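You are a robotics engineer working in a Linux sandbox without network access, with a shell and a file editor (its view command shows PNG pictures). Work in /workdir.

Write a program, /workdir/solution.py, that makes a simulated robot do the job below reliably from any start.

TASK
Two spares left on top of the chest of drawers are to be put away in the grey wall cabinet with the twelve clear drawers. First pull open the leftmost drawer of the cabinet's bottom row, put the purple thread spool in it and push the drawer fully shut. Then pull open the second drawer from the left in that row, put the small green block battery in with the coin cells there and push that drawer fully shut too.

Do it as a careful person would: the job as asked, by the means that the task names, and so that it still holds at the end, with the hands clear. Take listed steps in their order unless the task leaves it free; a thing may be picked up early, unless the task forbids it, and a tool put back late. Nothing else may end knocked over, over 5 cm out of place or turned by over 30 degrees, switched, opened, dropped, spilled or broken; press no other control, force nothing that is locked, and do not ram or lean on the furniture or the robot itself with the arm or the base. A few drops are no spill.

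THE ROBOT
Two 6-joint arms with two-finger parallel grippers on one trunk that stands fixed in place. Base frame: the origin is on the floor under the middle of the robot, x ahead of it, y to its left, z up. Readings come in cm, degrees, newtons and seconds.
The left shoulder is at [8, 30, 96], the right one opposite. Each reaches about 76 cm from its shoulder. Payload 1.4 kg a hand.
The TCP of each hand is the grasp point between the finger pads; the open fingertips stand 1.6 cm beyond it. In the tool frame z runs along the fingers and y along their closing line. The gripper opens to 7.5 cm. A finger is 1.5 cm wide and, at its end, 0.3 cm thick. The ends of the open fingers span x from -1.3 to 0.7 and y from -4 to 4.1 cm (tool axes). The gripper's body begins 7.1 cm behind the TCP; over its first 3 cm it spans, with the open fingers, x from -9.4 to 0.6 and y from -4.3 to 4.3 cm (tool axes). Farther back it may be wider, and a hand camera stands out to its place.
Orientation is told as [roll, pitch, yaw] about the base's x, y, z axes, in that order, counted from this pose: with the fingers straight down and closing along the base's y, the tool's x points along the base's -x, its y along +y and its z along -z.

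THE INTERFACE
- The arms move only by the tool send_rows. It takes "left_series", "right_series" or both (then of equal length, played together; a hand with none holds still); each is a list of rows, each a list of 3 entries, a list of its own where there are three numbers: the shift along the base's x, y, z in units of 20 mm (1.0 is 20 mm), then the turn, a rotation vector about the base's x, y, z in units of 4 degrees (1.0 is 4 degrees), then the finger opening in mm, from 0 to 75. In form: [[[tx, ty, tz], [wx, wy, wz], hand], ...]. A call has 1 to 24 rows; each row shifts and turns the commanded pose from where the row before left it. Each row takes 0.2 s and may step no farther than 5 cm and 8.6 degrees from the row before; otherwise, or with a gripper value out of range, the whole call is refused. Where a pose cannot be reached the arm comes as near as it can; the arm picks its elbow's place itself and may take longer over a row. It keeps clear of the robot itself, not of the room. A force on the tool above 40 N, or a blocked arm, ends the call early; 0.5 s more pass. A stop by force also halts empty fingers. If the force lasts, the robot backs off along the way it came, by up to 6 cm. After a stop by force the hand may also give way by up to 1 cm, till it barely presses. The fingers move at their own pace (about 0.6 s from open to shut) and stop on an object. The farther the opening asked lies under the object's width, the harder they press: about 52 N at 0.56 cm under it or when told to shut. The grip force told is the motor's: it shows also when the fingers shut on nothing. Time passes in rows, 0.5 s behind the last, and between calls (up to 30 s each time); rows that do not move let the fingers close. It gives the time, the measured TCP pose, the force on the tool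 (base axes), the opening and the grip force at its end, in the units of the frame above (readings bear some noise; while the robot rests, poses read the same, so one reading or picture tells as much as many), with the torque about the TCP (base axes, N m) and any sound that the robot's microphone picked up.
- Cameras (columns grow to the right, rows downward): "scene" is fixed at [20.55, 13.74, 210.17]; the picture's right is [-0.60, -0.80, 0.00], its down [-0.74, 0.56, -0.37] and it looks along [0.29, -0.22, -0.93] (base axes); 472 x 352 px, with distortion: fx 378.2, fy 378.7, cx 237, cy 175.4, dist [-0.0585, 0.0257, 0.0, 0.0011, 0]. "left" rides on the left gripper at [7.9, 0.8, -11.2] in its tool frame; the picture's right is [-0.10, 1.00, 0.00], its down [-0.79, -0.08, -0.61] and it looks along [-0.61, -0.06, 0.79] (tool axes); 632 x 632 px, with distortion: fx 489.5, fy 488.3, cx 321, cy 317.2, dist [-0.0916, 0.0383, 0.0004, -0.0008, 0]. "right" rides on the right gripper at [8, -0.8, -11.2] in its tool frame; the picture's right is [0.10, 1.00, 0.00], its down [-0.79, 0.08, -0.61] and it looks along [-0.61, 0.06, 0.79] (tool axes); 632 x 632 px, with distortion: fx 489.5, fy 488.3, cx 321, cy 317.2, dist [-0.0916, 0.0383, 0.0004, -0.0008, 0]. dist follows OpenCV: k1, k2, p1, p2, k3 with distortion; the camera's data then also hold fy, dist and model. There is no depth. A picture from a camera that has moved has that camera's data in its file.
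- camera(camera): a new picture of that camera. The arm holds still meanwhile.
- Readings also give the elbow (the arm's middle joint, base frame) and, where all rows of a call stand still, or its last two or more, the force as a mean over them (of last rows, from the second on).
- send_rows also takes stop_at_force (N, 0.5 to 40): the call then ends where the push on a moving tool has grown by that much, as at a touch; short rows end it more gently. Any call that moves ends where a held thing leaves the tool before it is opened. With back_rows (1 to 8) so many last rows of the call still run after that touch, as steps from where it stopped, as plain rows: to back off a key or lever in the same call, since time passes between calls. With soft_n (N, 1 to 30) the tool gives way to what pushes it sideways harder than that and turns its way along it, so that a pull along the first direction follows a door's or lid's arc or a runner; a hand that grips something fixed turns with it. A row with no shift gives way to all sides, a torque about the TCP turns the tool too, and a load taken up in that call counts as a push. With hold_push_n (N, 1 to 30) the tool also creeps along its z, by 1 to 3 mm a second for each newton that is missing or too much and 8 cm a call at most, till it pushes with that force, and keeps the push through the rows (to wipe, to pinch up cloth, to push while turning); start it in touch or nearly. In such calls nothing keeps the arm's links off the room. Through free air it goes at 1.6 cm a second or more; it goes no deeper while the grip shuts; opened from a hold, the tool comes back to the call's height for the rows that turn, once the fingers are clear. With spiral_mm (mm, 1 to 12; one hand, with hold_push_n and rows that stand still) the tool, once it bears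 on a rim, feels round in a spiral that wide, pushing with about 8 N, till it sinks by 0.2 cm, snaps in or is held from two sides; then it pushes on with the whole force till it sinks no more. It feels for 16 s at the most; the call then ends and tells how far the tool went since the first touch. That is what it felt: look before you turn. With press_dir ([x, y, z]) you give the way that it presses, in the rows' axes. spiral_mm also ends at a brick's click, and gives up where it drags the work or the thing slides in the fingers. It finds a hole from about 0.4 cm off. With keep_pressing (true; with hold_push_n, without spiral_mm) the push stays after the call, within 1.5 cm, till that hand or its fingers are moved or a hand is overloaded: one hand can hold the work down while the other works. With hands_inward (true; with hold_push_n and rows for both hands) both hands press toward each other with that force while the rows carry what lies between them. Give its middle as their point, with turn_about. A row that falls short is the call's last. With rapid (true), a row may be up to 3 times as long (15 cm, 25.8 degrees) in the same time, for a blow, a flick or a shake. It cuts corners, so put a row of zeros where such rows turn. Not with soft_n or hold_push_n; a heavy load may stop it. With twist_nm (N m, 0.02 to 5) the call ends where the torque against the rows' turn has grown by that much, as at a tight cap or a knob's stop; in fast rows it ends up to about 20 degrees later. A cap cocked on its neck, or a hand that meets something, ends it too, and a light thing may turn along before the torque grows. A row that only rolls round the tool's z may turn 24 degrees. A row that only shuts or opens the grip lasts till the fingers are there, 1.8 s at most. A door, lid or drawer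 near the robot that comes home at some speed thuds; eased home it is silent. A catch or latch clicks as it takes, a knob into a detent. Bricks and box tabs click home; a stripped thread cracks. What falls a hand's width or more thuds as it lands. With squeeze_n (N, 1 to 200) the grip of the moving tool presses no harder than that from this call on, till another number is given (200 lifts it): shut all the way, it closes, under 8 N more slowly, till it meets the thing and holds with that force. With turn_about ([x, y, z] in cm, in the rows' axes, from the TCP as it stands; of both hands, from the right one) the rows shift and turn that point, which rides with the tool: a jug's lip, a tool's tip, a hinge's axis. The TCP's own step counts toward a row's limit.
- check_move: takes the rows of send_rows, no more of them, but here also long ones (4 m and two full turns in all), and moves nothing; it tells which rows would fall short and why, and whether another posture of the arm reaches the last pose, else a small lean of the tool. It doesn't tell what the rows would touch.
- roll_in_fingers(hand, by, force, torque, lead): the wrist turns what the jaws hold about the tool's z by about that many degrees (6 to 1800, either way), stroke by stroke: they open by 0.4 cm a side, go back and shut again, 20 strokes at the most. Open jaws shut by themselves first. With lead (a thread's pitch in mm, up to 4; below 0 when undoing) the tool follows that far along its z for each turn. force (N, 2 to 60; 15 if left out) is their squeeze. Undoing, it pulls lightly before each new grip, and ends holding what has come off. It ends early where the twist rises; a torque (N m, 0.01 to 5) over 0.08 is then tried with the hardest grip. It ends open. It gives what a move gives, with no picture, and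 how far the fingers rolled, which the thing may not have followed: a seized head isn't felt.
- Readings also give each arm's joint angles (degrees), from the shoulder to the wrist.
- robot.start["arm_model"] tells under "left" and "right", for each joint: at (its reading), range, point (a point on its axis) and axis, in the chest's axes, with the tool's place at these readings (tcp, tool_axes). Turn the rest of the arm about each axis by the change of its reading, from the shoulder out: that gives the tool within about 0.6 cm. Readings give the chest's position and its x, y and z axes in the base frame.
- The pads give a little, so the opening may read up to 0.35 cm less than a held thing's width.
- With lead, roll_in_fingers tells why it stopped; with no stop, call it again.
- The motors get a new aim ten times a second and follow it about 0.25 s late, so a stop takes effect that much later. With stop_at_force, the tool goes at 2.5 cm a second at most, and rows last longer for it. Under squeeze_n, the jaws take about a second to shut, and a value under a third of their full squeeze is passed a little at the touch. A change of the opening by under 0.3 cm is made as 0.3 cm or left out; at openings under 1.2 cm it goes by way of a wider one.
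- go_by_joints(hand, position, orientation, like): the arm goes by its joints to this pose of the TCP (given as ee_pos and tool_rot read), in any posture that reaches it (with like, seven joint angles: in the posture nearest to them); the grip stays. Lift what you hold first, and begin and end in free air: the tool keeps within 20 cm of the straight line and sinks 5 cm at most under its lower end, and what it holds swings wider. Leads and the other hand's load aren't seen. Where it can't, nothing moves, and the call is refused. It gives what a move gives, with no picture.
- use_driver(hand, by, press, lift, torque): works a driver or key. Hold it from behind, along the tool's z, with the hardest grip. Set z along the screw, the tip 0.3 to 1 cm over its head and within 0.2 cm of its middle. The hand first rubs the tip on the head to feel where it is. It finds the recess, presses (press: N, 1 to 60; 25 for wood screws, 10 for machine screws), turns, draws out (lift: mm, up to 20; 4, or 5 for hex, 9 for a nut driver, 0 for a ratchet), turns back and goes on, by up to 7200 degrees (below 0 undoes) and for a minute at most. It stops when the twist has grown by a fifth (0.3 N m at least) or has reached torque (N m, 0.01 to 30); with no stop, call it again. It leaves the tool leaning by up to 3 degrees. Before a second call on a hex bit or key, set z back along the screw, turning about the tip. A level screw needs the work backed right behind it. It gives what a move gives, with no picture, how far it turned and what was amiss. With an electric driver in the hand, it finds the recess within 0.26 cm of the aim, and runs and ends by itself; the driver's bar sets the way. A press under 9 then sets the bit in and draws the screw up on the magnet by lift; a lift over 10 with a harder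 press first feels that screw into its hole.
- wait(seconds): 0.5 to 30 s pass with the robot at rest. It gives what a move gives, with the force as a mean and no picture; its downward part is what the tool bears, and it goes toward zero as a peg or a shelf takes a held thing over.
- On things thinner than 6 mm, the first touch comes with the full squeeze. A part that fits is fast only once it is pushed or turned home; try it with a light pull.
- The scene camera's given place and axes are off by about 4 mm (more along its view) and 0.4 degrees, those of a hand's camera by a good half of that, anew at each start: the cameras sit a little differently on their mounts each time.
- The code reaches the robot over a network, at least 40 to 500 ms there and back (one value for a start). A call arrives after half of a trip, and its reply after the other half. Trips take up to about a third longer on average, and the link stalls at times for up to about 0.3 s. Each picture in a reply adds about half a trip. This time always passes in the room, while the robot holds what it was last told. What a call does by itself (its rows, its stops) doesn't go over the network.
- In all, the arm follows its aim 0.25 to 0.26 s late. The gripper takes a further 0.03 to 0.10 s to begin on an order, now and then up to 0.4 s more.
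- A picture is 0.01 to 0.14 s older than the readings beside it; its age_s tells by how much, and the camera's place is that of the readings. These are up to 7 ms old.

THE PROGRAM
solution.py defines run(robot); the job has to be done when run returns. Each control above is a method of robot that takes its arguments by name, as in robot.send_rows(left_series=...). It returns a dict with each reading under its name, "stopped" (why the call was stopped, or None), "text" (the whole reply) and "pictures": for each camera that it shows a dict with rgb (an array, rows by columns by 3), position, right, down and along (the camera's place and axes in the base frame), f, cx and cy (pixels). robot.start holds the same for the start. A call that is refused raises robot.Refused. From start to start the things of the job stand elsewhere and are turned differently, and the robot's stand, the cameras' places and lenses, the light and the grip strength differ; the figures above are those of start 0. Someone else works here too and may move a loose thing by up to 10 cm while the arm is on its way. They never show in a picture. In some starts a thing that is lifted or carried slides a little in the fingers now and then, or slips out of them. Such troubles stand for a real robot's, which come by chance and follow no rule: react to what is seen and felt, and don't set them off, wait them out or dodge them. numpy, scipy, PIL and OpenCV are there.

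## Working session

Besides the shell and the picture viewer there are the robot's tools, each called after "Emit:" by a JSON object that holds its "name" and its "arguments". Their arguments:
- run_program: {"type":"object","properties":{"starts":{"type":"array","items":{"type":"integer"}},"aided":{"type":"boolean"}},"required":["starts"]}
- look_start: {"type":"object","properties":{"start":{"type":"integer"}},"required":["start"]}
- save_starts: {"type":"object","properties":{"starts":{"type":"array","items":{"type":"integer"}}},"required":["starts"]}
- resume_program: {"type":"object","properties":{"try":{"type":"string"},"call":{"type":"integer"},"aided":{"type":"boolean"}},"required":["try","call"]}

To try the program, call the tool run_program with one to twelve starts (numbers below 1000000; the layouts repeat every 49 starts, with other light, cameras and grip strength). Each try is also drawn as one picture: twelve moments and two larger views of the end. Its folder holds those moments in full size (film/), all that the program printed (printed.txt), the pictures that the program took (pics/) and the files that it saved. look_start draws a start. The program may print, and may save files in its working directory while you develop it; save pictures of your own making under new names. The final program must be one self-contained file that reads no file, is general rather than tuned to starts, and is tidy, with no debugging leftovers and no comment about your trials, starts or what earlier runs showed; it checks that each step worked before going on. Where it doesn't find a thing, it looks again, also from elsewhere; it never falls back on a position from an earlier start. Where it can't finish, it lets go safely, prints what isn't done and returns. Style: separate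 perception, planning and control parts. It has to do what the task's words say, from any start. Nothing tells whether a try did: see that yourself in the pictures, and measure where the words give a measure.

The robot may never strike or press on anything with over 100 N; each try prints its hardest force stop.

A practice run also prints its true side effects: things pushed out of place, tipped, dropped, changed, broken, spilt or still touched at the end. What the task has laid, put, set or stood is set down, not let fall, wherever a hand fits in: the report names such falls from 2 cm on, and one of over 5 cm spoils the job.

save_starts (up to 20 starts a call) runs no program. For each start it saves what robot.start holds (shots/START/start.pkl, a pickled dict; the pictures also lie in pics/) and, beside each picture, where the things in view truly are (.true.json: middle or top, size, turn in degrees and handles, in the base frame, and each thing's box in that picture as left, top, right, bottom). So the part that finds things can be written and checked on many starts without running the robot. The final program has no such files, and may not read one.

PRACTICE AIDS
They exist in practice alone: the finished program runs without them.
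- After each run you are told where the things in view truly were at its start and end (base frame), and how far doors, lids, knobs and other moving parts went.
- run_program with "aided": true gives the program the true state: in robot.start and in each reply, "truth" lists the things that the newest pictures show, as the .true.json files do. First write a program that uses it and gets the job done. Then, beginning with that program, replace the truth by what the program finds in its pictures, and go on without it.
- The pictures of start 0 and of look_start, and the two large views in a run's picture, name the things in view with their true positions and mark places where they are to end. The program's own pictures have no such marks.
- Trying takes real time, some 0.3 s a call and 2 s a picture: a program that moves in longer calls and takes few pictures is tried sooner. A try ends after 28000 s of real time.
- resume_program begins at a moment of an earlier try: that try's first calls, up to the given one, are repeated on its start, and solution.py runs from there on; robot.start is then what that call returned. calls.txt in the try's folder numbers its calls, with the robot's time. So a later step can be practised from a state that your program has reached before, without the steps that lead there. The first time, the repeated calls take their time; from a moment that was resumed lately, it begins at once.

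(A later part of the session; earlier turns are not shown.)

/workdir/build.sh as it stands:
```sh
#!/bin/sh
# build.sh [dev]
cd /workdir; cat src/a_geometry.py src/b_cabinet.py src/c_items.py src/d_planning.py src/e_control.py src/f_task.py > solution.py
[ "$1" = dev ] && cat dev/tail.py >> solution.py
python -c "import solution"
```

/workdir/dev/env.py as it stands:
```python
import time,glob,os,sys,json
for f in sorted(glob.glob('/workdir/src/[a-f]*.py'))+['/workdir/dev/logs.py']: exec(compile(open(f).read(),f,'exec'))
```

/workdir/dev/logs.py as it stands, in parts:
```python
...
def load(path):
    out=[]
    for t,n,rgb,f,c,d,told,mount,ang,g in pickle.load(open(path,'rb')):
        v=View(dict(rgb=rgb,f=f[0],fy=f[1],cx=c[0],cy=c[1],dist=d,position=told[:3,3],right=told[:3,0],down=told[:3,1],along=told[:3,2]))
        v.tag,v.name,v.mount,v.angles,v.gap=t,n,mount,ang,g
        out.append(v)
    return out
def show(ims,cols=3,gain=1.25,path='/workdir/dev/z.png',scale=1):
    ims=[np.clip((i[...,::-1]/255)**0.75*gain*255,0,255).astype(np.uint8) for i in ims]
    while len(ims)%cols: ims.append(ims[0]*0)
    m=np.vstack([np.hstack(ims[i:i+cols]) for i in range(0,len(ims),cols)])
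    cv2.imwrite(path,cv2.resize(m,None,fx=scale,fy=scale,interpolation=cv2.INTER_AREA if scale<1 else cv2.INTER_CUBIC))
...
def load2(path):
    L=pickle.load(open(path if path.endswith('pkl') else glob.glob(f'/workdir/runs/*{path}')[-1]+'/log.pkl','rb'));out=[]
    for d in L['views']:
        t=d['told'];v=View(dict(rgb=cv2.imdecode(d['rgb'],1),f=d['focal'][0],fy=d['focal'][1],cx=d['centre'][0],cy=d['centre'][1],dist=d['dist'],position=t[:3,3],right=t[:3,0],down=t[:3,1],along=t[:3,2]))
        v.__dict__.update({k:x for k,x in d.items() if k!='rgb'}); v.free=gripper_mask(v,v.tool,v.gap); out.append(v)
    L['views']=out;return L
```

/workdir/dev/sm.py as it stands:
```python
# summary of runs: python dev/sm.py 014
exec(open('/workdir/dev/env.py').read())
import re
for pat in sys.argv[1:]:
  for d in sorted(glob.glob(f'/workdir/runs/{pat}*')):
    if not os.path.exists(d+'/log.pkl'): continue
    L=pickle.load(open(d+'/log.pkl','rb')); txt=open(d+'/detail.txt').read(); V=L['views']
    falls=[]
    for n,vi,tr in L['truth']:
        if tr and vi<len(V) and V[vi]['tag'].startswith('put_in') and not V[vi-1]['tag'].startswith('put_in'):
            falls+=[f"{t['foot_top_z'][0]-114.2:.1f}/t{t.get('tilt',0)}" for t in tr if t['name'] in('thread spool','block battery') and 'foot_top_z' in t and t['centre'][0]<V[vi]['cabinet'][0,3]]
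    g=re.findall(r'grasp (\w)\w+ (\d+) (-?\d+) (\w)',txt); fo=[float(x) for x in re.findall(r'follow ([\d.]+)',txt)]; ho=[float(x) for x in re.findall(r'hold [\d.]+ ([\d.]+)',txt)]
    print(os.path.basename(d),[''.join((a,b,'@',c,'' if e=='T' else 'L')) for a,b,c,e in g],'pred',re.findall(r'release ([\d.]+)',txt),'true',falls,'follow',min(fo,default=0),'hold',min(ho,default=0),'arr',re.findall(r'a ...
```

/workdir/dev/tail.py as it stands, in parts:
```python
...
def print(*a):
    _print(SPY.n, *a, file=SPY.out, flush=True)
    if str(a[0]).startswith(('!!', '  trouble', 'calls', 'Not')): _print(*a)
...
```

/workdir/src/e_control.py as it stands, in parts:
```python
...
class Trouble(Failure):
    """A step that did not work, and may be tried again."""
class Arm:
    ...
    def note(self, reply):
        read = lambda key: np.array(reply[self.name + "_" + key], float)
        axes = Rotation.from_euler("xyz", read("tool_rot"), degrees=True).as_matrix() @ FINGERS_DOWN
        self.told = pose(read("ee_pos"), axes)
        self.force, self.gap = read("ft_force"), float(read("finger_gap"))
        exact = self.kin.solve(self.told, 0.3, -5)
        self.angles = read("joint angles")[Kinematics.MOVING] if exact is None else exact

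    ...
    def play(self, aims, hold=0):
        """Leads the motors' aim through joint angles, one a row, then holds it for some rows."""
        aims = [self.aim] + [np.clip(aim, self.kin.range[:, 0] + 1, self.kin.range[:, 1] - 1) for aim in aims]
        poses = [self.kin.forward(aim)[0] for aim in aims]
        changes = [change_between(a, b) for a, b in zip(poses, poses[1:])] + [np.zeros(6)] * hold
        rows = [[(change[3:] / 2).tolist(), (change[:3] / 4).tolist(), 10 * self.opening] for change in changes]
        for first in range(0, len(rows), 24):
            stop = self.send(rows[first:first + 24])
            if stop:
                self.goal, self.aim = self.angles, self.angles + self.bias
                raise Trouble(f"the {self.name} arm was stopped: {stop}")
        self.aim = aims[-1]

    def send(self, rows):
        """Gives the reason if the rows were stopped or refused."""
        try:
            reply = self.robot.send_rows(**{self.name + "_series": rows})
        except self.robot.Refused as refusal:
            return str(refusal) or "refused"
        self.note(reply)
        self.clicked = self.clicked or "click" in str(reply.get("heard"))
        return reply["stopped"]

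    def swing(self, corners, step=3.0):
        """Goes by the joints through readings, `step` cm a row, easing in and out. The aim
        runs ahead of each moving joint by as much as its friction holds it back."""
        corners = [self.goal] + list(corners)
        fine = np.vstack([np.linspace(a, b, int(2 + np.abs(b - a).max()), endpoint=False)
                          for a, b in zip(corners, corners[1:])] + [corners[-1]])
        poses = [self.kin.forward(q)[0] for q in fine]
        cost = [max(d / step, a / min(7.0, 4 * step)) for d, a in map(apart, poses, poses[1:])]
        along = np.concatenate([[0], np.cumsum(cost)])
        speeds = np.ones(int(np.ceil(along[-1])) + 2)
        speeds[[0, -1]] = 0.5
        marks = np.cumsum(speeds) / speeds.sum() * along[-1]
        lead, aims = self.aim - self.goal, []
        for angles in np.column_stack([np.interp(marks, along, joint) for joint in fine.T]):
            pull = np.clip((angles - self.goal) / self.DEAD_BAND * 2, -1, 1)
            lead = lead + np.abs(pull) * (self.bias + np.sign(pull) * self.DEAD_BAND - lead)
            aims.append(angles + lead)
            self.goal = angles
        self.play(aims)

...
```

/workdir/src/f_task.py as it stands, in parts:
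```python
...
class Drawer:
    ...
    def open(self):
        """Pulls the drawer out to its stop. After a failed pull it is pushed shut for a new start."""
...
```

```bash
cd /workdir; python dev/sm.py 016; tail -n 42 runs/016_start15/detail.txt
```

```text
016_start15 ['l25@-14', 'l30@8', 'l60@8L'] pred ['3.87', '4.26'] true ['3.9/t1', '-28.2/t0', '4.2/t38'] follow 0.74 hold 0.15 arr ['748', '0', '279'] shut ['0.1 T', '0.24 T'] F 16
016_start17 ['l25@-25', 'r25@-2'] pred ['4.21', '2.24'] true ['4.2/t6', '-28.2/t0', '2.1/t5'] follow 0.8 hold 0.87 arr ['460', '354'] shut ['0.16 T', '0.08 T'] F 15
016_start18 ['l25@-16', 'l25@-75'] pred ['3.77', '3.52'] true ['3.9/t1', '-28.2/t0', '3.5/t16'] follow 0.73 hold 0.51 arr ['761', '434'] shut ['0.18 T', '0.29 T'] F 21
016_start19 ['l25@-10', 'l30@-8'] pred ['3.82', '3.22'] true ['3.6/t1', '-28.2/t0', '3.2/t18'] follow 0.8 hold 0.57 arr ['763', '476'] shut ['-0.04 T', '0.21 T'] F 17
016_start20 ['l25@-10', 'r30@7'] pred ['3.96', '2.69'] true ['4.0/t6', '-28.2/t0', '2.7/t13'] follow 0.81 hold 0.9 arr ['604', '433'] shut ['0.36 T', '0.13 T'] F 15
016_start9 ['l25@-13', 'r25@-17'] pred ['4.02', '2.61'] true ['3.8/t5', '-28.2/t0', '2.5/t10'] follow 0.75 hold 0.89 arr ['542', '277'] shut ['0.29 T', '0.07 T'] F 15
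44 grasp left 25 -14 True 3.9 6.8
46   follow 0.85 [49.62 19.23 88.34]
48   follow 0.87 [49.83 19.22 88.38]
50   follow 0.86 [49.46 19.53 88.35]
50   error [-0.29  0.27  0.  ]
54   follow 0.85 [49.43 19.56 88.31]
54   error [-0.15  0.08 -0.31]
58   follow 0.86 [49.44 19.55 88.33]
58   error [-0.05 -0.04 -0.08]
61   hold 2.69 0.89 [ 1.97 -0.05  1.73] [-0.43  0.07 -0.48 -0.29 -0.05  0.31]
65   hold 2.69 0.92 [ 1.98 -0.09  1.63] [ 1.31  0.11  0.18  0.01 -0.03 -0.09]
68   hold 2.69 0.92 [ 1.95 -0.04  1.72] [-0.07  0.08 -0.01 -0.03  0.05  0.09]
68   release 3.87 23.0 -5
73   lack [ 0.06 -0.31  0.12  0.19  0.08 -0.08] [ 6.3 -2.8  6.7]
80   arrived 748
86   shut 0.1 True [-13.4   3.8  -4.5]
107 grasp left 30 8 True 4.3 4.7
109   follow 0.92 [39.62  7.26 88.26]
111   follow 0.95 [39.64  7.42 88.32]
114   follow 0.92 [39.54  7.29 88.34]
114   error [-0.1  -0.02  0.05]
116 !! call 116 ['stopped in row 9 (left hand): the held thing left the tool; the commanded pose is now the measured one']
116   trouble: the left arm was stopped: stopped in row 9 (left hand): the held thing left the tool; the commanded pose is now the measured one
120 !! arrived 0
122 grasp left 60 8 False 5.7 8.4*
124   follow 0.82 [41.32  9.94 87.18]
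126   follow 0.74 [41.41  9.96 87.06]
131   follow 0.78 [41.48  9.76 86.9 ]
131   error [-0.01 -0.04 -0.24]
135   follow 0.76 [41.54  9.77 86.88]
135   error [0.11 0.05 0.06]
138   hold 2.58 0.71 [1.6  0.02 0.  ] [ 0.42 -0.29  0.96  0.11  0.02 -0.28]
143   hold 2.58 0.72 [ 1.58 -0.    0.01] [-0.12 -0.69 -0.09 -0.02 -0.02  0.01]
146   hold 2.58 0.15 [ 1.32 -0.03 -0.15] [ 0.09 -0.01 -0.01 -0.26 -0.02 -0.16]
146   release 4.26 7.0 0
151   lack [-0.16  0.01 -0.44 -0.3  -0.11  0.28] [-0.1 -1.   0.3]
158   arrived 279
164   shut 0.24 True [-13.1   4.2  -5.4]
166 calls 166 robot time 284.1 cpu 15.4
```

View /workdir/runs/016_start15/film.png

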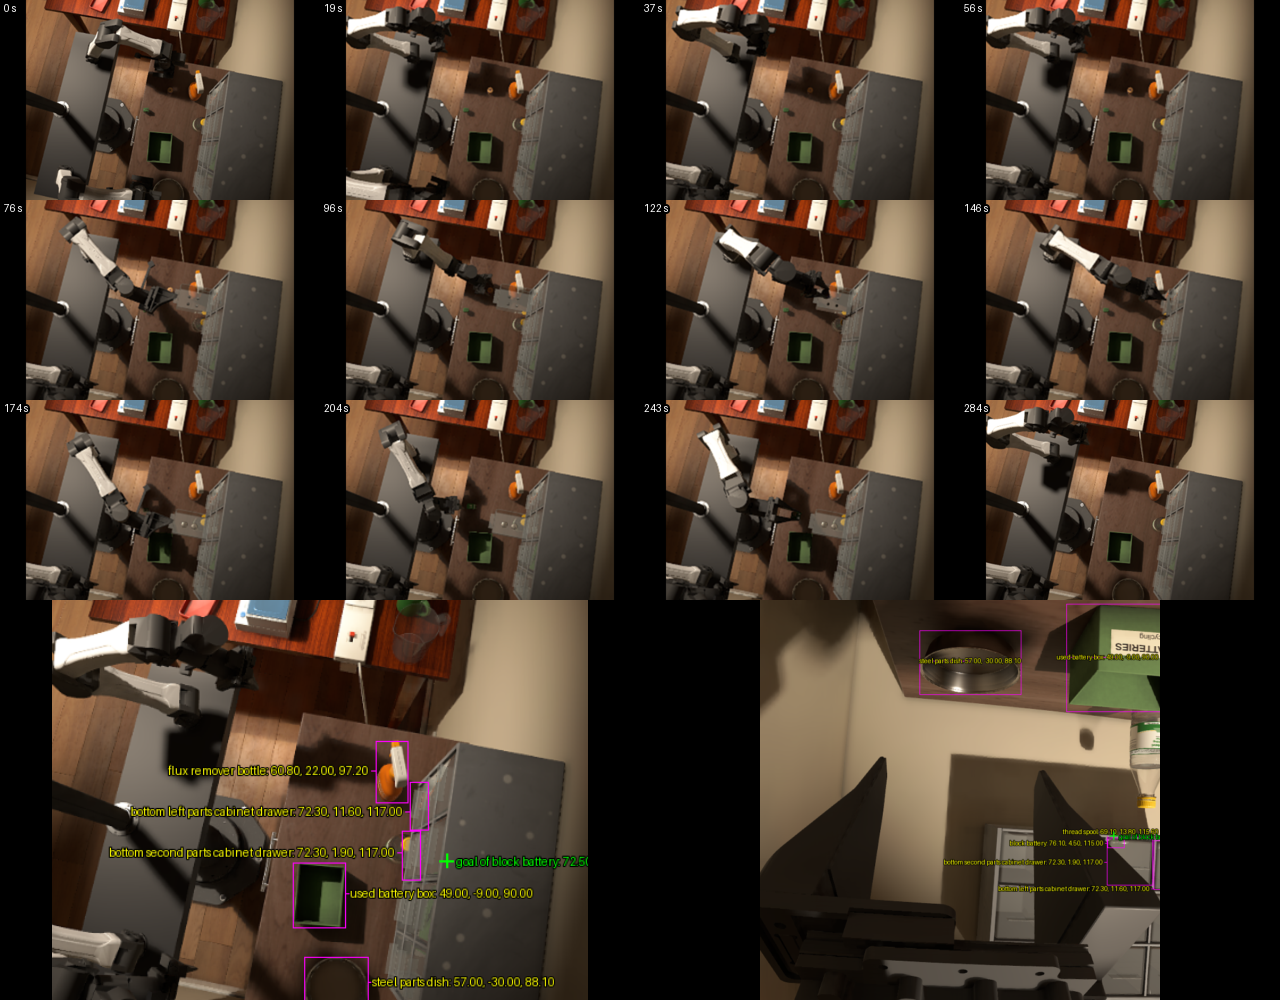

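```bash
cd /workdir; grep -l "left the tool" runs/*/detail.txt; python - <<'E'
p='src/e_control.py'; s=open(p).read()
a=s.index('        for first in range(0, len(rows), 24):'); b=s.index('    def swing(')
s=s[:a]+'''        for first in range(0, len(rows), 24):
            self.send(rows[first:first + 24])
            self.aim = aims[min(first + 24, len(aims) - 1)]

    def send(self, rows):
        try:
            reply = self.robot.send_rows(**{self.name + "_series": rows})
        except self.robot.Refused as refusal:
            self.goal = self.angles
            raise Trouble(f"a move of the {self.name} arm was refused ({refusal})") from None
        self.note(reply)
        self.clicked = self.clicked or "click" in str(reply.get("heard"))
        if reply["stopped"]:
            self.goal = self.aim = self.angles
            raise Trouble(f"the {self.name} arm was stopped ({reply['stopped']})")

'''+s[b:]
open(p,'w').write(s)
E
./build.sh dev
```

```text
runs/016_start15/detail.txt
```

Emit:
{"name": "run_program", "arguments": {"starts": [11,21,22,23,24,25,26,27], "aided": true}}

```text
start 11: the program ran to its end; ended at 207 s after 136 calls; force stops 0; side effects: none; picture: runs/017_start11/film.png
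truly, at the start (base frame, cm): bottom left parts cabinet drawer middle [72.3, 11.6, 117.0], slid to 0.0 (shut 0.0, open 12.5); thread spool middle [50.0, 8.9, 88.1], turned 11.0 degrees; bottom second parts cabinet drawer middle [72.3, 1.9, 117.0], slid to 0.0 (shut 0.0, open 12.5); block battery middle [39.6, 3.7, 88.4], turned 105.0 degrees; steel parts dish middle [50.3, -30.4, 88.1], turned -81.0 degrees; used battery box middle [42.1, -9.0, 90.0], turned -84.0 degrees; flux remover bottle middle [60.8, 22.0, 97.2], turned -70.0 degrees; flux remover bottle trigger middle [59.8, 24.9, 104.0], turned to -0.0 degrees (shut 0.0, open 20.0); top chest drawer middle [51.4, -3.0, 69.1], slid to 0.0 (shut 0.0, open 34.3); water bottle middle [65.8, 5.0, 96.6], turned -90.0 degrees; lid middle [65.8, 5.0, 107.0], turned -90.0 degrees
truly, at the end (base frame, cm): bottom left parts cabinet drawer middle [72.3, 11.6, 117.0], slid to -0.0 (shut 0.0, open 12.5); thread spool middle [73.1, 11.8, 115.6], turned 92.0 degrees; bottom second parts cabinet drawer middle [72.3, 1.9, 117.0], slid to -0.0 (shut 0.0, open 12.5); block battery middle [69.2, 2.9, 115.5], turned -18.0 degrees; bottom second parts cabinet drawer inside top [72.5, 1.9, 114.2], turned -90.0 degrees; steel parts dish middle [50.3, -30.4, 88.1], turned -81.0 degrees; flux remover bottle trigger middle [59.8, 24.9, 104.0], turned to -0.0 degrees (shut 0.0, open 20.0); used battery box middle [42.1, -9.0, 90.0], turned -84.0 degrees; flux remover bottle middle [60.8, 22.0, 97.2], turned -70.0 degrees
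truly, parts that move: bottom left parts cabinet drawer slides from 0 (shut) to 125 (open) mm: 0 at the start, 0 to 124.8 on the way, -0 at the end; bottom second parts cabinet drawer slides from 0 (shut) to 125 (open) mm: 0 at the start, 0 to 124.8 on the way, -0 at the end; flux remover bottle trigger turns from 0 (shut) to 20 (open) degrees: -0 at the start, -0 to -0 on the way, -0 at the end; top chest drawer slides from 0 (shut) to 343 (open) mm: 0 at the start, 0 to 0 on the way, 0 at the end; bottom right parts cabinet drawer slides from 0 (shut) to 125 (open) mm: 0 at the start, 0 to 0 on the way, 0 at the end; bottom third parts cabinet drawer slides from 0 (shut) to 125 (open) mm: 0 at the start, 0 to 0 on the way, 0 at the end; middle right parts cabinet drawer slides from 0 (shut) to 125 (open) mm: 0 at the start, 0 to 0 on the way, 0 at the end; middle left parts cabinet drawer slides from 0 (shut) to 125 (open) mm: 0 at the start, 0 to 0 on the way, 0 at the end
calls 136 robot time 207.1 cpu 13.0

start 21: the program ran to its end; ended at 248 s after 154 calls; force stops 0; side effects: none; picture: runs/017_start21/film.png
truly, at the start (base frame, cm): bottom left parts cabinet drawer middle [72.3, 11.6, 117.0], slid to 0.0 (shut 0.0, open 12.5); thread spool middle [42.1, 11.0, 88.1], turned 100.0 degrees; bottom second parts cabinet drawer middle [72.3, 1.9, 117.0], slid to 0.0 (shut 0.0, open 12.5); block battery middle [36.8, 8.7, 88.4], turned -117.0 degrees; steel parts dish middle [53.8, -27.1, 88.1], turned -90.0 degrees; flux remover bottle middle [60.8, 22.0, 97.2], turned -70.0 degrees; used battery box middle [45.8, -6.1, 90.0], turned -84.0 degrees; top chest drawer middle [51.4, -3.0, 69.1], slid to 0.0 (shut 0.0, open 34.3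); water bottle middle [65.8, 5.0, 96.6], turned -90.0 degrees; socket block switch middle [44.5, 65.5, 78.8], slid to 0.0 (shut 0.0, open 1.2); lid middle [65.8, 5.0, 107.0], turned -90.0 degrees; measuring jug middle [63.0, 67.0, 82.2], turned 30.0 degrees; bottom right parts cabinet drawer middle [72.3, -17.5, 117.0], slid to 0.0 (shut 0.0, open 12.5)
truly, at the end (base frame, cm): bottom left parts cabinet drawer middle [72.3, 11.6, 117.0], slid to -0.0 (shut 0.0, open 12.5); thread spool middle [72.5, 12.4, 115.6], turned -126.0 degrees; bottom second parts cabinet drawer middle [72.3, 1.9, 117.0], slid to -0.0 (shut 0.0, open 12.5); block battery middle [70.5, 3.2, 115.0], turned 40.0 degrees; bottom second parts cabinet drawer inside top [72.5, 1.9, 114.2], turned -90.0 degrees; steel parts dish middle [53.8, -27.1, 88.1], turned -90.0 degrees; used battery box middle [45.8, -6.1, 90.0], turned -84.0 degrees; flux remover bottle middle [60.8, 22.0, 97.2], turned -70.0 degrees
truly, parts that move: bottom left parts cabinet drawer slides from 0 (shut) to 125 (open) mm: 0 at the start, 0 to 124.8 on the way, -0 at the end; bottom second parts cabinet drawer slides from 0 (shut) to 125 (open) mm: 0 at the start, 0 to 124.8 on the way, -0 at the end; top chest drawer slides from 0 (shut) to 343 (open) mm: 0 at the start, 0 to 0 on the way, 0 at the end; socket block switch slides from 0 (shut) to 12 (open) mm: 0 at the start, 0 to 0 on the way, 0 at the end; bottom right parts cabinet drawer slides from 0 (shut) to 125 (open) mm: 0 at the start, 0 to 0 on the way, 0 at the end; bottom third parts cabinet drawer slides from 0 (shut) to 125 (open) mm: 0 at the start, 0 to 0 on the way, 0 at the end; middle right parts cabinet drawer slides from 0 (shut) to 125 (open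) mm: 0 at the start, 0 to 0 on the way, 0 at the end; flux remover bottle trigger turns from 0 (shut) to 20 (open) degrees: -0 at the start, -0 to -0 on the way, -0 at the end
  trouble: the thread spool is not where it was seen
calls 154 robot time 247.6 cpu 16.5

start 22: the program ran to its end; ended at 221 s after 136 calls; force stops 0; side effects: none; picture: runs/017_start22/film.png
truly, at the start (base frame, cm): bottom left parts cabinet drawer middle [72.3, 1.6, 117.0], slid to 0.0 (shut 0.0, open 12.5); thread spool middle [43.8, 12.1, 88.1], turned 157.0 degrees; bottom second parts cabinet drawer middle [72.3, -8.1, 117.0], slid to 0.0 (shut 0.0, open 12.5); block battery middle [46.3, -0.5, 88.4], turned -82.0 degrees; used battery box middle [49.4, -19.0, 90.0], turned -84.0 degrees; flux remover bottle middle [60.8, 12.0, 97.2], turned -70.0 degrees; steel parts dish middle [57.4, -40.0, 88.1], turned -90.0 degrees; flux remover bottle trigger middle [59.8, 14.9, 104.0], turned to -0.0 degrees (shut 0.0, open 20.0); top chest drawer middle [51.4, -13.0, 69.1], slid to 0.0 (shut 0.0, open 34.3); measuring jug middle [63.0, 57.0, 82.2], turned 30.0 degrees; water bottle middle [65.8, -5.0, 96.6], turned -90.0 degrees
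truly, at the end (base frame, cm): bottom left parts cabinet drawer middle [72.3, 1.6, 117.0], slid to -0.0 (shut 0.0, open 12.5); thread spool middle [68.5, 1.3, 116.3], turned 169.0 degrees; bottom left parts cabinet drawer inside top [72.5, 1.6, 114.2], turned -90.0 degrees; bottom second parts cabinet drawer middle [72.3, -8.1, 117.0], slid to -0.0 (shut 0.0, open 12.5); block battery middle [68.7, -6.6, 115.0], turned -83.0 degrees; bottom second parts cabinet drawer inside top [72.5, -8.1, 114.2], turned -90.0 degrees; used battery box middle [49.4, -19.0, 90.0], turned -84.0 degrees; flux remover bottle trigger middle [59.8, 14.9, 104.0], turned to -0.0 degrees (shut 0.0, open 20.0); steel parts dish middle [57.4, -40.0, 88.1], turned -90.0 degrees; flux remover bottle middle [60.8, 12.0, 97.2], turned -70.0 degrees
truly, parts that move: bottom left parts cabinet drawer slides from 0 (shut) to 125 (open) mm: 0 at the start, 0 to 124.8 on the way, -0 at the end; bottom second parts cabinet drawer slides from 0 (shut) to 125 (open) mm: 0 at the start, 0 to 124.8 on the way, -0 at the end; flux remover bottle trigger turns from 0 (shut) to 20 (open) degrees: -0 at the start, -0 to -0 on the way, -0 at the end; top chest drawer slides from 0 (shut) to 343 (open) mm: 0 at the start, 0 to 0 on the way, 0 at the end; middle left parts cabinet drawer slides from 0 (shut) to 125 (open) mm: 0 at the start, 0 to 0 on the way, 0 at the end; middle second parts cabinet drawer slides from 0 (shut) to 125 (open) mm: 0 at the start, 0 to 0 on the way, 0 at the end; bottom third parts cabinet drawer slides from 0 (shut) to 125 (open) mm: 0 at the start, 0 to 0 on the way, 0 at the end; top left parts cabinet drawer slides from 0 (shut) to 125 (open) mm: 0 at the start, 0 to 0 on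 the way, 0 at the end
calls 136 robot time 221.2 cpu 14.9

start 23: the program ran to its end; ended at 216 s after 138 calls; force stops 0; side effects: none; picture: runs/017_start23/film.png
truly, at the start (base frame, cm): bottom left parts cabinet drawer middle [72.3, 1.6, 117.0], slid to 0.0 (shut 0.0, open 12.5); thread spool middle [50.6, 17.9, 88.1], turned -4.0 degrees; bottom second parts cabinet drawer middle [72.3, -8.1, 117.0], slid to 0.0 (shut 0.0, open 12.5); block battery middle [40.5, -4.7, 88.4], turned -62.0 degrees; steel parts dish middle [51.4, -40.0, 88.1], turned -90.0 degrees; used battery box middle [43.4, -19.0, 90.0], turned -84.0 degrees; flux remover bottle middle [60.8, 12.0, 97.2], turned -70.0 degrees; flux remover bottle trigger middle [59.8, 14.9, 104.0], turned to -0.0 degrees (shut 0.0, open 20.0); measuring jug middle [63.0, 57.0, 82.2], turned 30.0 degrees; top chest drawer middle [51.4, -13.0, 69.1], slid to 0.0 (shut 0.0, open 34.3); water bottle middle [65.8, -5.0, 96.6], turned -90.0 degrees
truly, at the end (base frame, cm): bottom left parts cabinet drawer middle [72.3, 1.6, 117.0], slid to -0.0 (shut 0.0, open 12.5); thread spool middle [73.7, 1.5, 115.6], turned -127.0 degrees; bottom second parts cabinet drawer middle [72.3, -8.1, 117.0], slid to -0.0 (shut 0.0, open 12.5); block battery middle [68.9, -9.8, 115.4], turned -56.0 degrees; used battery box middle [43.4, -19.0, 90.0], turned -84.0 degrees; steel parts dish middle [51.4, -40.0, 88.1], turned -90.0 degrees; flux remover bottle trigger middle [59.8, 14.9, 104.0], turned to -0.0 degrees (shut 0.0, open 20.0); flux remover bottle middle [60.8, 12.0, 97.2], turned -70.0 degrees
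truly, parts that move: bottom left parts cabinet drawer slides from 0 (shut) to 125 (open) mm: 0 at the start, 0 to 124.8 on the way, -0 at the end; bottom second parts cabinet drawer slides from 0 (shut) to 125 (open) mm: 0 at the start, 0 to 124.8 on the way, -0 at the end; flux remover bottle trigger turns from 0 (shut) to 20 (open) degrees: -0 at the start, -0 to -0 on the way, -0 at the end; top chest drawer slides from 0 (shut) to 343 (open) mm: 0 at the start, 0 to 0 on the way, 0 at the end; bottom right parts cabinet drawer slides from 0 (shut) to 125 (open) mm: 0 at the start, 0 to 0 on the way, 0 at the end; middle left parts cabinet drawer slides from 0 (shut) to 125 (open) mm: 0 at the start, 0 to 0 on the way, 0 at the end; middle second parts cabinet drawer slides from 0 (shut) to 125 (open) mm: 0 at the start, 0 to 0 on the way, 0 at the end; bottom third parts cabinet drawer slides from 0 (shut) to 125 (open) mm: 0 at the start, 0 to 0 on the way, 0 at the end
!! call 124 ['heard: thud']
calls 138 robot time 216.1 cpu 13.9

start 24: the program ran to its end; ended at 245 s after 144 calls; force stops 0; side effects: none; picture: runs/017_start24/film.png
truly, at the start (base frame, cm): bottom left parts cabinet drawer middle [72.3, 1.6, 117.0], slid to 0.0 (shut 0.0, open 12.5); thread spool middle [47.6, 12.5, 88.1], turned 153.0 degrees; bottom second parts cabinet drawer middle [72.3, -8.1, 117.0], slid to 0.0 (shut 0.0, open 12.5); block battery middle [49.6, -3.3, 88.4], turned 21.0 degrees; used battery box middle [45.8, -22.1, 90.0], turned -84.0 degrees; steel parts dish middle [53.8, -43.1, 88.1], turned -90.0 degrees; flux remover bottle middle [60.8, 12.0, 97.2], turned -70.0 degrees; flux remover bottle trigger middle [59.8, 14.9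, 104.0], turned to -0.0 degrees (shut 0.0, open 20.0); top chest drawer middle [51.4, -13.0, 69.1], slid to 0.0 (shut 0.0, open 34.3); water bottle middle [65.8, -5.0, 96.6], turned -90.0 degrees
truly, at the end (base frame, cm): bottom left parts cabinet drawer middle [72.3, 1.6, 117.0], slid to -0.0 (shut 0.0, open 12.5); thread spool middle [70.6, 0.7, 115.6], turned 86.0 degrees; bottom second parts cabinet drawer middle [72.3, -8.1, 117.0], slid to -0.0 (shut 0.0, open 12.5); block battery middle [72.7, -10.4, 115.0], turned -96.0 degrees; bottom second parts cabinet drawer inside top [72.5, -8.1, 114.2], turned -90.0 degrees; used battery box middle [45.8, -22.1, 90.0], turned -84.0 degrees; flux remover bottle trigger middle [59.8, 14.9, 104.0], turned to -0.0 degrees (shut 0.0, open 20.0); steel parts dish middle [53.8, -43.1, 88.1], turned -90.0 degrees; flux remover bottle middle [60.8, 12.0, 97.2], turned -70.0 degrees
truly, parts that move: bottom left parts cabinet drawer slides from 0 (shut) to 125 (open) mm: 0 at the start, 0 to 124.8 on the way, -0 at the end; bottom second parts cabinet drawer slides from 0 (shut) to 125 (open) mm: 0 at the start, 0 to 124.8 on the way, -0 at the end; flux remover bottle trigger turns from 0 (shut) to 20 (open) degrees: -0 at the start, -0 to -0 on the way, -0 at the end; top chest drawer slides from 0 (shut) to 343 (open) mm: 0 at the start, 0 to 0 on the way, 0 at the end; middle left parts cabinet drawer slides from 0 (shut) to 125 (open) mm: 0 at the start, 0 to 0 on the way, 0 at the end; bottom third parts cabinet drawer slides from 0 (shut) to 125 (open) mm: 0 at the start, 0 to 0 on the way, 0 at the end; middle second parts cabinet drawer slides from 0 (shut) to 125 (open) mm: 0 at the start, 0 to 0 on the way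, 0 at the end; top left parts cabinet drawer slides from 0 (shut) to 125 (open) mm: 0 at the start, 0 to 0 on the way, 0 at the end
calls 144 robot time 245.2 cpu 13.2

start 25: the program ran to its end; ended at 269 s after 160 calls; force stops 0; side effects: none; picture: runs/017_start25/film.png
truly, at the start (base frame, cm): bottom left parts cabinet drawer middle [72.3, 1.6, 117.0], slid to 0.0 (shut 0.0, open 12.5); thread spool middle [45.7, -1.8, 88.1], turned 129.0 degrees; bottom second parts cabinet drawer middle [72.3, -8.1, 117.0], slid to 0.0 (shut 0.0, open 12.5); block battery middle [40.4, -1.9, 88.4], turned -137.0 degrees; steel parts dish middle [48.8, -40.1, 88.1], turned -88.0 degrees; used battery box middle [40.8, -19.0, 90.0], turned -84.0 degrees; flux remover bottle middle [60.8, 12.0, 97.2], turned -70.0 degrees; flux remover bottle trigger middle [59.8, 14.9, 104.0], turned to -0.0 degrees (shut 0.0, open 20.0); measuring jug middle [63.0, 57.0, 82.2], turned 30.0 degrees; top chest drawer middle [51.4, -13.0, 69.1], slid to 0.0 (shut 0.0, open 34.3); water bottle middle [65.8, -5.0, 96.6], turned -90.0 degrees
truly, at the end (base frame, cm): bottom left parts cabinet drawer middle [72.3, 1.6, 117.0], slid to 0.0 (shut 0.0, open 12.5); thread spool middle [70.7, 1.8, 115.6], turned -170.0 degrees; bottom left parts cabinet drawer inside top [72.4, 1.6, 114.2], turned -90.0 degrees; bottom second parts cabinet drawer middle [72.3, -8.1, 117.0], slid to 0.0 (shut 0.0, open 12.5); block battery middle [68.7, -8.4, 116.0], turned 93.0 degrees; bottom second parts cabinet drawer inside top [72.4, -8.1, 114.2], turned -90.0 degrees; used battery box middle [40.8, -19.0, 90.0], turned -84.0 degrees; steel parts dish middle [48.8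, -40.1, 88.1], turned -88.0 degrees; flux remover bottle trigger middle [59.8, 14.9, 104.0], turned to -0.0 degrees (shut 0.0, open 20.0); flux remover bottle middle [60.8, 12.0, 97.2], turned -70.0 degrees
truly, parts that move: bottom left parts cabinet drawer slides from 0 (shut) to 125 (open) mm: 0 at the start, 0 to 124.8 on the way, 0 at the end; bottom second parts cabinet drawer slides from 0 (shut) to 125 (open) mm: 0 at the start, 0 to 124.8 on the way, 0 at the end; flux remover bottle trigger turns from 0 (shut) to 20 (open) degrees: -0 at the start, -0 to -0 on the way, -0 at the end; top chest drawer slides from 0 (shut) to 343 (open) mm: 0 at the start, 0 to 0 on the way, 0 at the end; bottom right parts cabinet drawer slides from 0 (shut) to 125 (open) mm: 0 at the start, 0 to 0 on the way, 0 at the end; middle left parts cabinet drawer slides from 0 (shut) to 125 (open) mm: 0 at the start, 0 to 0 on the way, 0 at the end; bottom third parts cabinet drawer slides from 0 (shut) to 125 (open) mm: 0 at the start, 0 to 0 on the way, 0 at the end; middle third parts cabinet drawer slides from 0 (shut) to 125 (open) mm: 0 at the start, 0 to 0 on the way, 0 at the end
  trouble: the thread spool is not where it was seen
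calls 160 robot time 268.6 cpu 16.5

start 26: the program ran to its end; ended at 248 s after 141 calls; force stops 0; side effects: none; picture: runs/017_start26/film.png
truly, at the start (base frame, cm): bottom left parts cabinet drawer middle [72.3, 1.6, 117.0], slid to 0.0 (shut 0.0, open 12.5); thread spool middle [56.8, -2.5, 88.1], turned 156.0 degrees; bottom second parts cabinet drawer middle [72.3, -8.1, 117.0], slid to 0.0 (shut 0.0, open 12.5); block battery middle [40.1, -5.0, 88.4], turned 33.0 degrees; used battery box middle [49.3, -19.0, 90.0], turned -84.0 degrees; steel parts dish middle [57.3, -40.0, 88.1], turned -90.0 degrees; flux remover bottle middle [60.8, 12.0, 97.2], turned -70.0 degrees; flux remover bottle trigger middle [59.8, 14.9, 104.0], turned to -0.0 degrees (shut 0.0, open 20.0); top chest drawer middle [51.4, -13.0, 69.1], slid to 0.0 (shut 0.0, open 34.3); measuring jug middle [63.0, 57.0, 82.2], turned 30.0 degrees; water bottle middle [65.8, -5.0, 96.6], turned -90.0 degrees
truly, at the end (base frame, cm): bottom left parts cabinet drawer middle [72.3, 1.6, 117.0], slid to -0.0 (shut 0.0, open 12.5); thread spool middle [70.5, 3.3, 115.6], turned 119.0 degrees; bottom left parts cabinet drawer inside top [72.5, 1.6, 114.2], turned -90.0 degrees; bottom second parts cabinet drawer middle [72.3, -8.1, 117.0], slid to -0.0 (shut 0.0, open 12.5); block battery middle [77.2, -6.7, 115.0], turned 94.0 degrees; bottom second parts cabinet drawer inside top [72.5, -8.1, 114.2], turned -90.0 degrees; used battery box middle [49.3, -19.0, 90.0], turned -84.0 degrees; flux remover bottle trigger middle [59.8, 14.9, 104.0], turned to -0.0 degrees (shut 0.0, open 20.0); steel parts dish middle [57.3, -40.0, 88.1], turned -90.0 degrees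; flux remover bottle middle [60.8, 12.0, 97.2], turned -70.0 degrees
truly, parts that move: bottom left parts cabinet drawer slides from 0 (shut) to 125 (open) mm: 0 at the start, 0 to 124.8 on the way, -0 at the end; bottom second parts cabinet drawer slides from 0 (shut) to 125 (open) mm: 0 at the start, 0 to 124.8 on the way, -0 at the end; flux remover bottle trigger turns from 0 (shut) to 20 (open) degrees: -0 at the start, -0 to -0 on the way, -0 at the end; top chest drawer slides from 0 (shut) to 343 (open) mm: 0 at the start, 0 to 0 on the way, 0 at the end; middle left parts cabinet drawer slides from 0 (shut) to 125 (open) mm: 0 at the start, 0 to 0 on the way, 0 at the end; middle second parts cabinet drawer slides from 0 (shut) to 125 (open) mm: 0 at the start, 0 to 0 on the way, 0 at the end; top left parts cabinet drawer slides from 0 (shut) to 125 (open) mm: 0 at the start, 0 to 0 on the way, 0 at the end; bottom third parts cabinet drawer slides from 0 (shut) to 125 (open) mm: 0 at the start, 0 to 0 on the way, 0 at the end
calls 141 robot time 248.2 cpu 13.2

start 27: the program ran to its end; ended at 236 s after 148 calls; force stops 0; side effects: none; picture: runs/017_start27/film.png
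truly, at the start (base frame, cm): bottom left parts cabinet drawer middle [72.3, 11.6, 117.0], slid to 0.0 (shut 0.0, open 12.5); thread spool middle [47.7, 17.5, 88.1], turned 9.0 degrees; bottom second parts cabinet drawer middle [72.3, 1.9, 117.0], slid to 0.0 (shut 0.0, open 12.5); block battery middle [38.1, 9.0, 88.4], turned -22.0 degrees; steel parts dish middle [56.5, -30.0, 88.1], turned -90.0 degrees; used battery box middle [48.5, -9.0, 90.0], turned -84.0 degrees; flux remover bottle middle [60.8, 22.0, 97.2], turned -70.0 degrees; flux remover bottle trigger middle [59.8, 24.9, 104.0], turned to -0.0 degrees (shut 0.0, open 20.0); top chest drawer middle [51.4, -3.0, 69.1], slid to 0.0 (shut 0.0, open 34.3); water bottle middle [65.8, 5.0, 96.6], turned -90.0 degrees; lid middle [65.8, 5.0, 107.0], turned -90.0 degrees; measuring jug middle [63.0, 67.0, 82.2], turned 30.0 degrees; bottom right parts cabinet drawer middle [72.3, -17.5, 117.0], slid to 0.0 (shut 0.0, open 12.5)
truly, at the end (base frame, cm): bottom left parts cabinet drawer middle [72.3, 11.6, 117.0], slid to -0.0 (shut 0.0, open 12.5); thread spool middle [71.9, 12.0, 115.6], turned -91.0 degrees; bottom second parts cabinet drawer middle [72.3, 1.9, 117.0], slid to -0.0 (shut 0.0, open 12.5); block battery middle [69.4, 3.9, 115.5], turned 179.0 degrees; flux remover bottle trigger middle [59.8, 24.9, 104.0], turned to -0.0 degrees (shut 0.0, open 20.0); steel parts dish middle [56.5, -30.0, 88.1], turned -90.0 degrees; used battery box middle [48.5, -9.0, 90.0], turned -84.0 degrees; flux remover bottle middle [60.8, 22.0, 97.2], turned -70.0 degrees
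truly, parts that move: bottom left parts cabinet drawer slides from 0 (shut) to 125 (open) mm: 0 at the start, 0 to 124.8 on the way, -0 at the end; bottom second parts cabinet drawer slides from 0 (shut) to 125 (open) mm: 0 at the start, 0 to 124.8 on the way, -0 at the end; flux remover bottle trigger turns from 0 (shut) to 20 (open) degrees: -0 at the start, -0 to -0 on the way, -0 at the end; top chest drawer slides from 0 (shut) to 343 (open) mm: 0 at the start, 0 to 0 on the way, 0 at the end; bottom right parts cabinet drawer slides from 0 (shut) to 125 (open) mm: 0 at the start, 0 to 0 on the way, 0 at the end; bottom third parts cabinet drawer slides from 0 (shut) to 125 (open) mm: 0 at the start, 0 to 0 on the way, 0 at the end; middle right parts cabinet drawer slides from 0 (shut) to 125 (open) mm: 0 at the start, 0 to 0 on the way, 0 at the end; middle left parts cabinet drawer slides from 0 (shut) to 125 (open) mm: 0 at the start, 0 to 0 on the way, 0 at the end
calls 148 robot time 235.9 cpu 13.7
```

```bash
cd /workdir; python dev/sm.py 017; tail -n 12 runs/017_start23/detail.txt; echo; head -n 12 runs/017_start21/detail.txt; echo; head -n 14 runs/017_start25/detail.txt
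cat > dev/tr.py <<'E'
# truth track: python dev/tr.py 017_start23 battery [from call]
exec(open('/workdir/dev/env.py').read())
L=pickle.load(open(glob.glob(f'/workdir/runs/*{sys.argv[1]}')[-1]+'/log.pkl','rb')); last=None
for n,vi,tr in L['truth']:
    for t in tr or []:
        if sys.argv[2] in t['name'] and 'box' not in t['name'] and n>=int(sys.argv[3]) and n<=int(sys.argv[4]):
            s=(t['centre'],t.get('tilt'),t.get('foot_top_z'))
            if s!=last: print(n,L['views'][vi]['tag'][:22] if vi<len(L['views']) else '',*s)
            last=s
E
python dev/tr.py 017_start23 battery 110 140;  python dev/tr.py 017_start21 spool 0 60;  python dev/tr.py 017_start25 spool 0 60
```

```text
017_start11 ['l25@-25', 'l25@-73'] pred ['3.87', '2.89'] true ['3.6/t2', '-28.2/t0', '2.7/t13'] follow 0.6 hold 0.65 arr ['490', '468'] shut ['0.07 T', '0.23 T'] F 12
017_start21 ['l25@23', 'l36@3', 'l30@-29'] pred ['3.79', '3.32'] true ['3.5/t10', '-28.2/t0', '4.7/t19'] follow 0.0 hold 0.53 arr ['594', '774'] shut ['0.11 T', '0.3 T'] F 14
017_start22 ['l25@-24', 'r25@10'] pred ['4.06', '2.9'] true ['3.8/t8', '-28.2/t0', '2.8/t11'] follow 0.78 hold 0.88 arr ['717', '353'] shut ['0.23 T', '0.01 T'] F 18
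017_start23 ['l25@-15', 'r54@27'] pred ['4.05', '3.09'] true ['3.9/t7', '-28.2/t0', '3.0/t34'] follow 0.75 hold 0.86 arr ['501', '562'] shut ['0.28 T', '-0.01 T'] F 14
017_start24 ['l25@-23', 'r25@25'] pred ['4.26', '2.37'] true ['4.3/t5', '-28.2/t0', '2.1/t7'] follow 0.78 hold 0.87 arr ['397', '343'] shut ['0.04 T', '0.18 T'] F 19
017_start25 ['l30@-9', 'r36@14', 'r36@42'] pred ['4.09', '1.98'] true ['4.1/t20', '-28.2/t0', '1.7/t16'] follow 0.31 hold 0.83 arr ['760', '374'] shut ['0.07 T', '0.09 T'] F 14
017_start26 ['l25@-10', 'r30@38'] pred ['4.32', '2.57'] true ['4.0/t6', '-28.2/t0', '2.6/t16'] follow 0.73 hold 0.88 arr ['662', '202'] shut ['0.24 T', '-0.08 T'] F 19
017_start27 ['l25@-18', 'l25@-33'] pred ['3.62', '3.53'] true ['3.5/t3', '-28.2/t0', '3.4/t15'] follow 0.63 hold 0.7 arr ['435', '341'] shut ['0.13 T', '-0.13 T'] F 16
104   follow 0.82 [40.93 -4.35 88.33]
107   follow 0.86 [40.81 -4.24 88.32]
107   error [-0.2   0.08 -0.02]
110   hold 2.56 0.91 [ 1.62 -0.    2.26] [ 0.44 -0.16  0.56 -0.01 -0.   -0.07]
114   hold 2.54 0.86 [1.45 0.05 2.32] [ 0.82 -0.2   0.07 -0.17  0.05  0.05]
117   hold 2.54 0.87 [1.56 0.02 2.34] [-0.43 -0.09 -0.07  0.11 -0.03  0.03]
117   release 3.09 19.0 6
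122   lack [-0.23 -0.19  0.06 -0.21 -0.02  0.26] [0.1 0.8 0.5]
124 !! call 124 ['heard: thud']
129   arrived 562
136   shut -0.01 True [-11.   -3.5  -3.2]
138 calls 138 robot time 216.1 cpu 13.9

48 grasp left 25 23 True 5.2 7.0
50   follow 0.0 [42.52 11.3  88.29]
52   trouble: the thread spool is not where it was seen
54 grasp left 36 3 True 5.7 7.5*
56   follow 0.76 [42.83 11.06 88.3 ]
58   follow 0.89 [42.97 11.21 88.25]
63   follow 0.93 [42.77 11.01 88.28]
63   error [-0.02 -0.33  0.38]
67   follow 0.92 [42.76 11.01 88.27]
67   error [ 0.14 -0.05  0.1 ]
70   hold 2.67 0.9 [ 1.7  -0.05  1.92] [-0.03  0.01 -0.05 -0.05 -0.05  0.02]
74   hold 2.67 0.92 [ 1.67 -0.    1.92] [ 0.77 -0.04  0.18 -0.03  0.04 -0.  ]

44 grasp left 30 -9 True 6.2 6.5
46   follow 0.31 [47.32 -3.16 88.07]
48   trouble: the thread spool is not where it was seen
50 grasp right 36 14 True 7.0 6.8
53   follow 0.62 [46.18 -1.97 88.26]
55   follow 0.53 [46.38 -2.1  88.31]
60   follow 0.57 [46.36 -2.06 88.3 ]
60   error [0.18 0.25 0.51]
63   follow 0.58 [45.89 -2.19 88.37]
63   error [-0.51 -0.05  0.05]
67   follow 0.57 [45.74 -2.03 88.37]
67   error [-0.18 -0.01 -0.22]
71   follow 0.54 [45.62 -2.   88.32]
71   error [-0.01 -0.09 -0.11]
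110 check_hold<fetch<stow< [39.1, -5.3, 93.5] 1 [91.0, 95.9]
113 sight_cabinet<put_in<s [47.3, -8.0, 125.5] 47 [123.2, 127.9]
114 check_hold<put_in<stow [47.4, -7.9, 125.6] 47 [123.3, 127.9]
116 sight_cabinet<put_in<s [59.1, -8.3, 125.8] 44 [123.5, 128.2]
123 put_in<stow<carried_ou [59.3, -8.2, 119.7] 34 [117.2, 122.2]
125 put_in<stow<carried_ou [55.8, -9.9, 115.4] 98 [114.1, 116.7]
136 sight_cabinet<press_ho [68.9, -9.8, 115.4] 98 [114.1, 116.7]
4 lookout<find_bearings< [42.1, 11.0, 88.1] 0 [86.0, 90.3]
4 lookout<find_bearings< [45.7, -1.8, 88.1] 0 [86.0, 90.3]
```

```bash
cd /workdir; python dev/tr.py 017_start21 battery 110 150; tail -n 14 runs/017_start21/detail.txt; cat > dev/p7.py <<'E'
exec(open('/workdir/dev/env.py').read())
ims=[]
for r in ('017_start21','017_start25'):
    V=[v for v in load2(r)['views'] if v.tag.startswith('follow')]
    ims+=[v.rgb for v in (V[0],V[1],V[3])]
show(ims,scale=0.6)
E
python dev/p7.py
```

```text
113 sight_cabinet<front<pe [36.8, 8.7, 88.4] 0 [86.0, 90.8]
126 check_hold<fetch<stow< [35.1, 9.7, 93.0] 1 [90.6, 95.5]
129 sight_cabinet<put_in<s [46.9, 3.4, 125.8] 29 [123.3, 128.4]
132 sight_cabinet<put_in<s [59.2, 2.0, 126.0] 28 [123.5, 128.6]
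139 put_in<stow<carried_ou [58.7, 2.4, 121.5] 19 [118.9, 124.1]
141 put_in<stow<carried_ou [55.3, 2.2, 115.3] 90 [114.2, 116.5]
95   shut 0.11 True [-5.9  0.3  2.6]
116 grasp left 30 -29 True 3.7 4.4
118   follow 0.85 [37.52  8.6  88.3 ]
120   follow 0.79 [37.6   8.76 88.3 ]
123   follow 0.7 [37.51  8.64 88.28]
123   error [-0.2  -0.11 -0.01]
126   hold 2.57 0.74 [ 2.13 -0.03  1.52] [ 0.12 -0.   -0.12  0.   -0.03 -0.06]
130   hold 2.57 0.95 [2.12 0.01 1.6 ] [ 0.45 -0.06  0.08 -0.01  0.04  0.08]
133   hold 2.57 0.53 [2.14 0.03 1.52] [-0.61  0.    0.01  0.02  0.03 -0.08]
133   release 3.32 12.0 -8
138   lack [ 0.7   0.75 -0.12  0.49 -0.36 -1.26] [-3.4  2.9 -3.2]
145   arrived 774
152   shut 0.3 True [-12.4   4.3  -4.7]
154 calls 154 robot time 247.6 cpu 16.5
```

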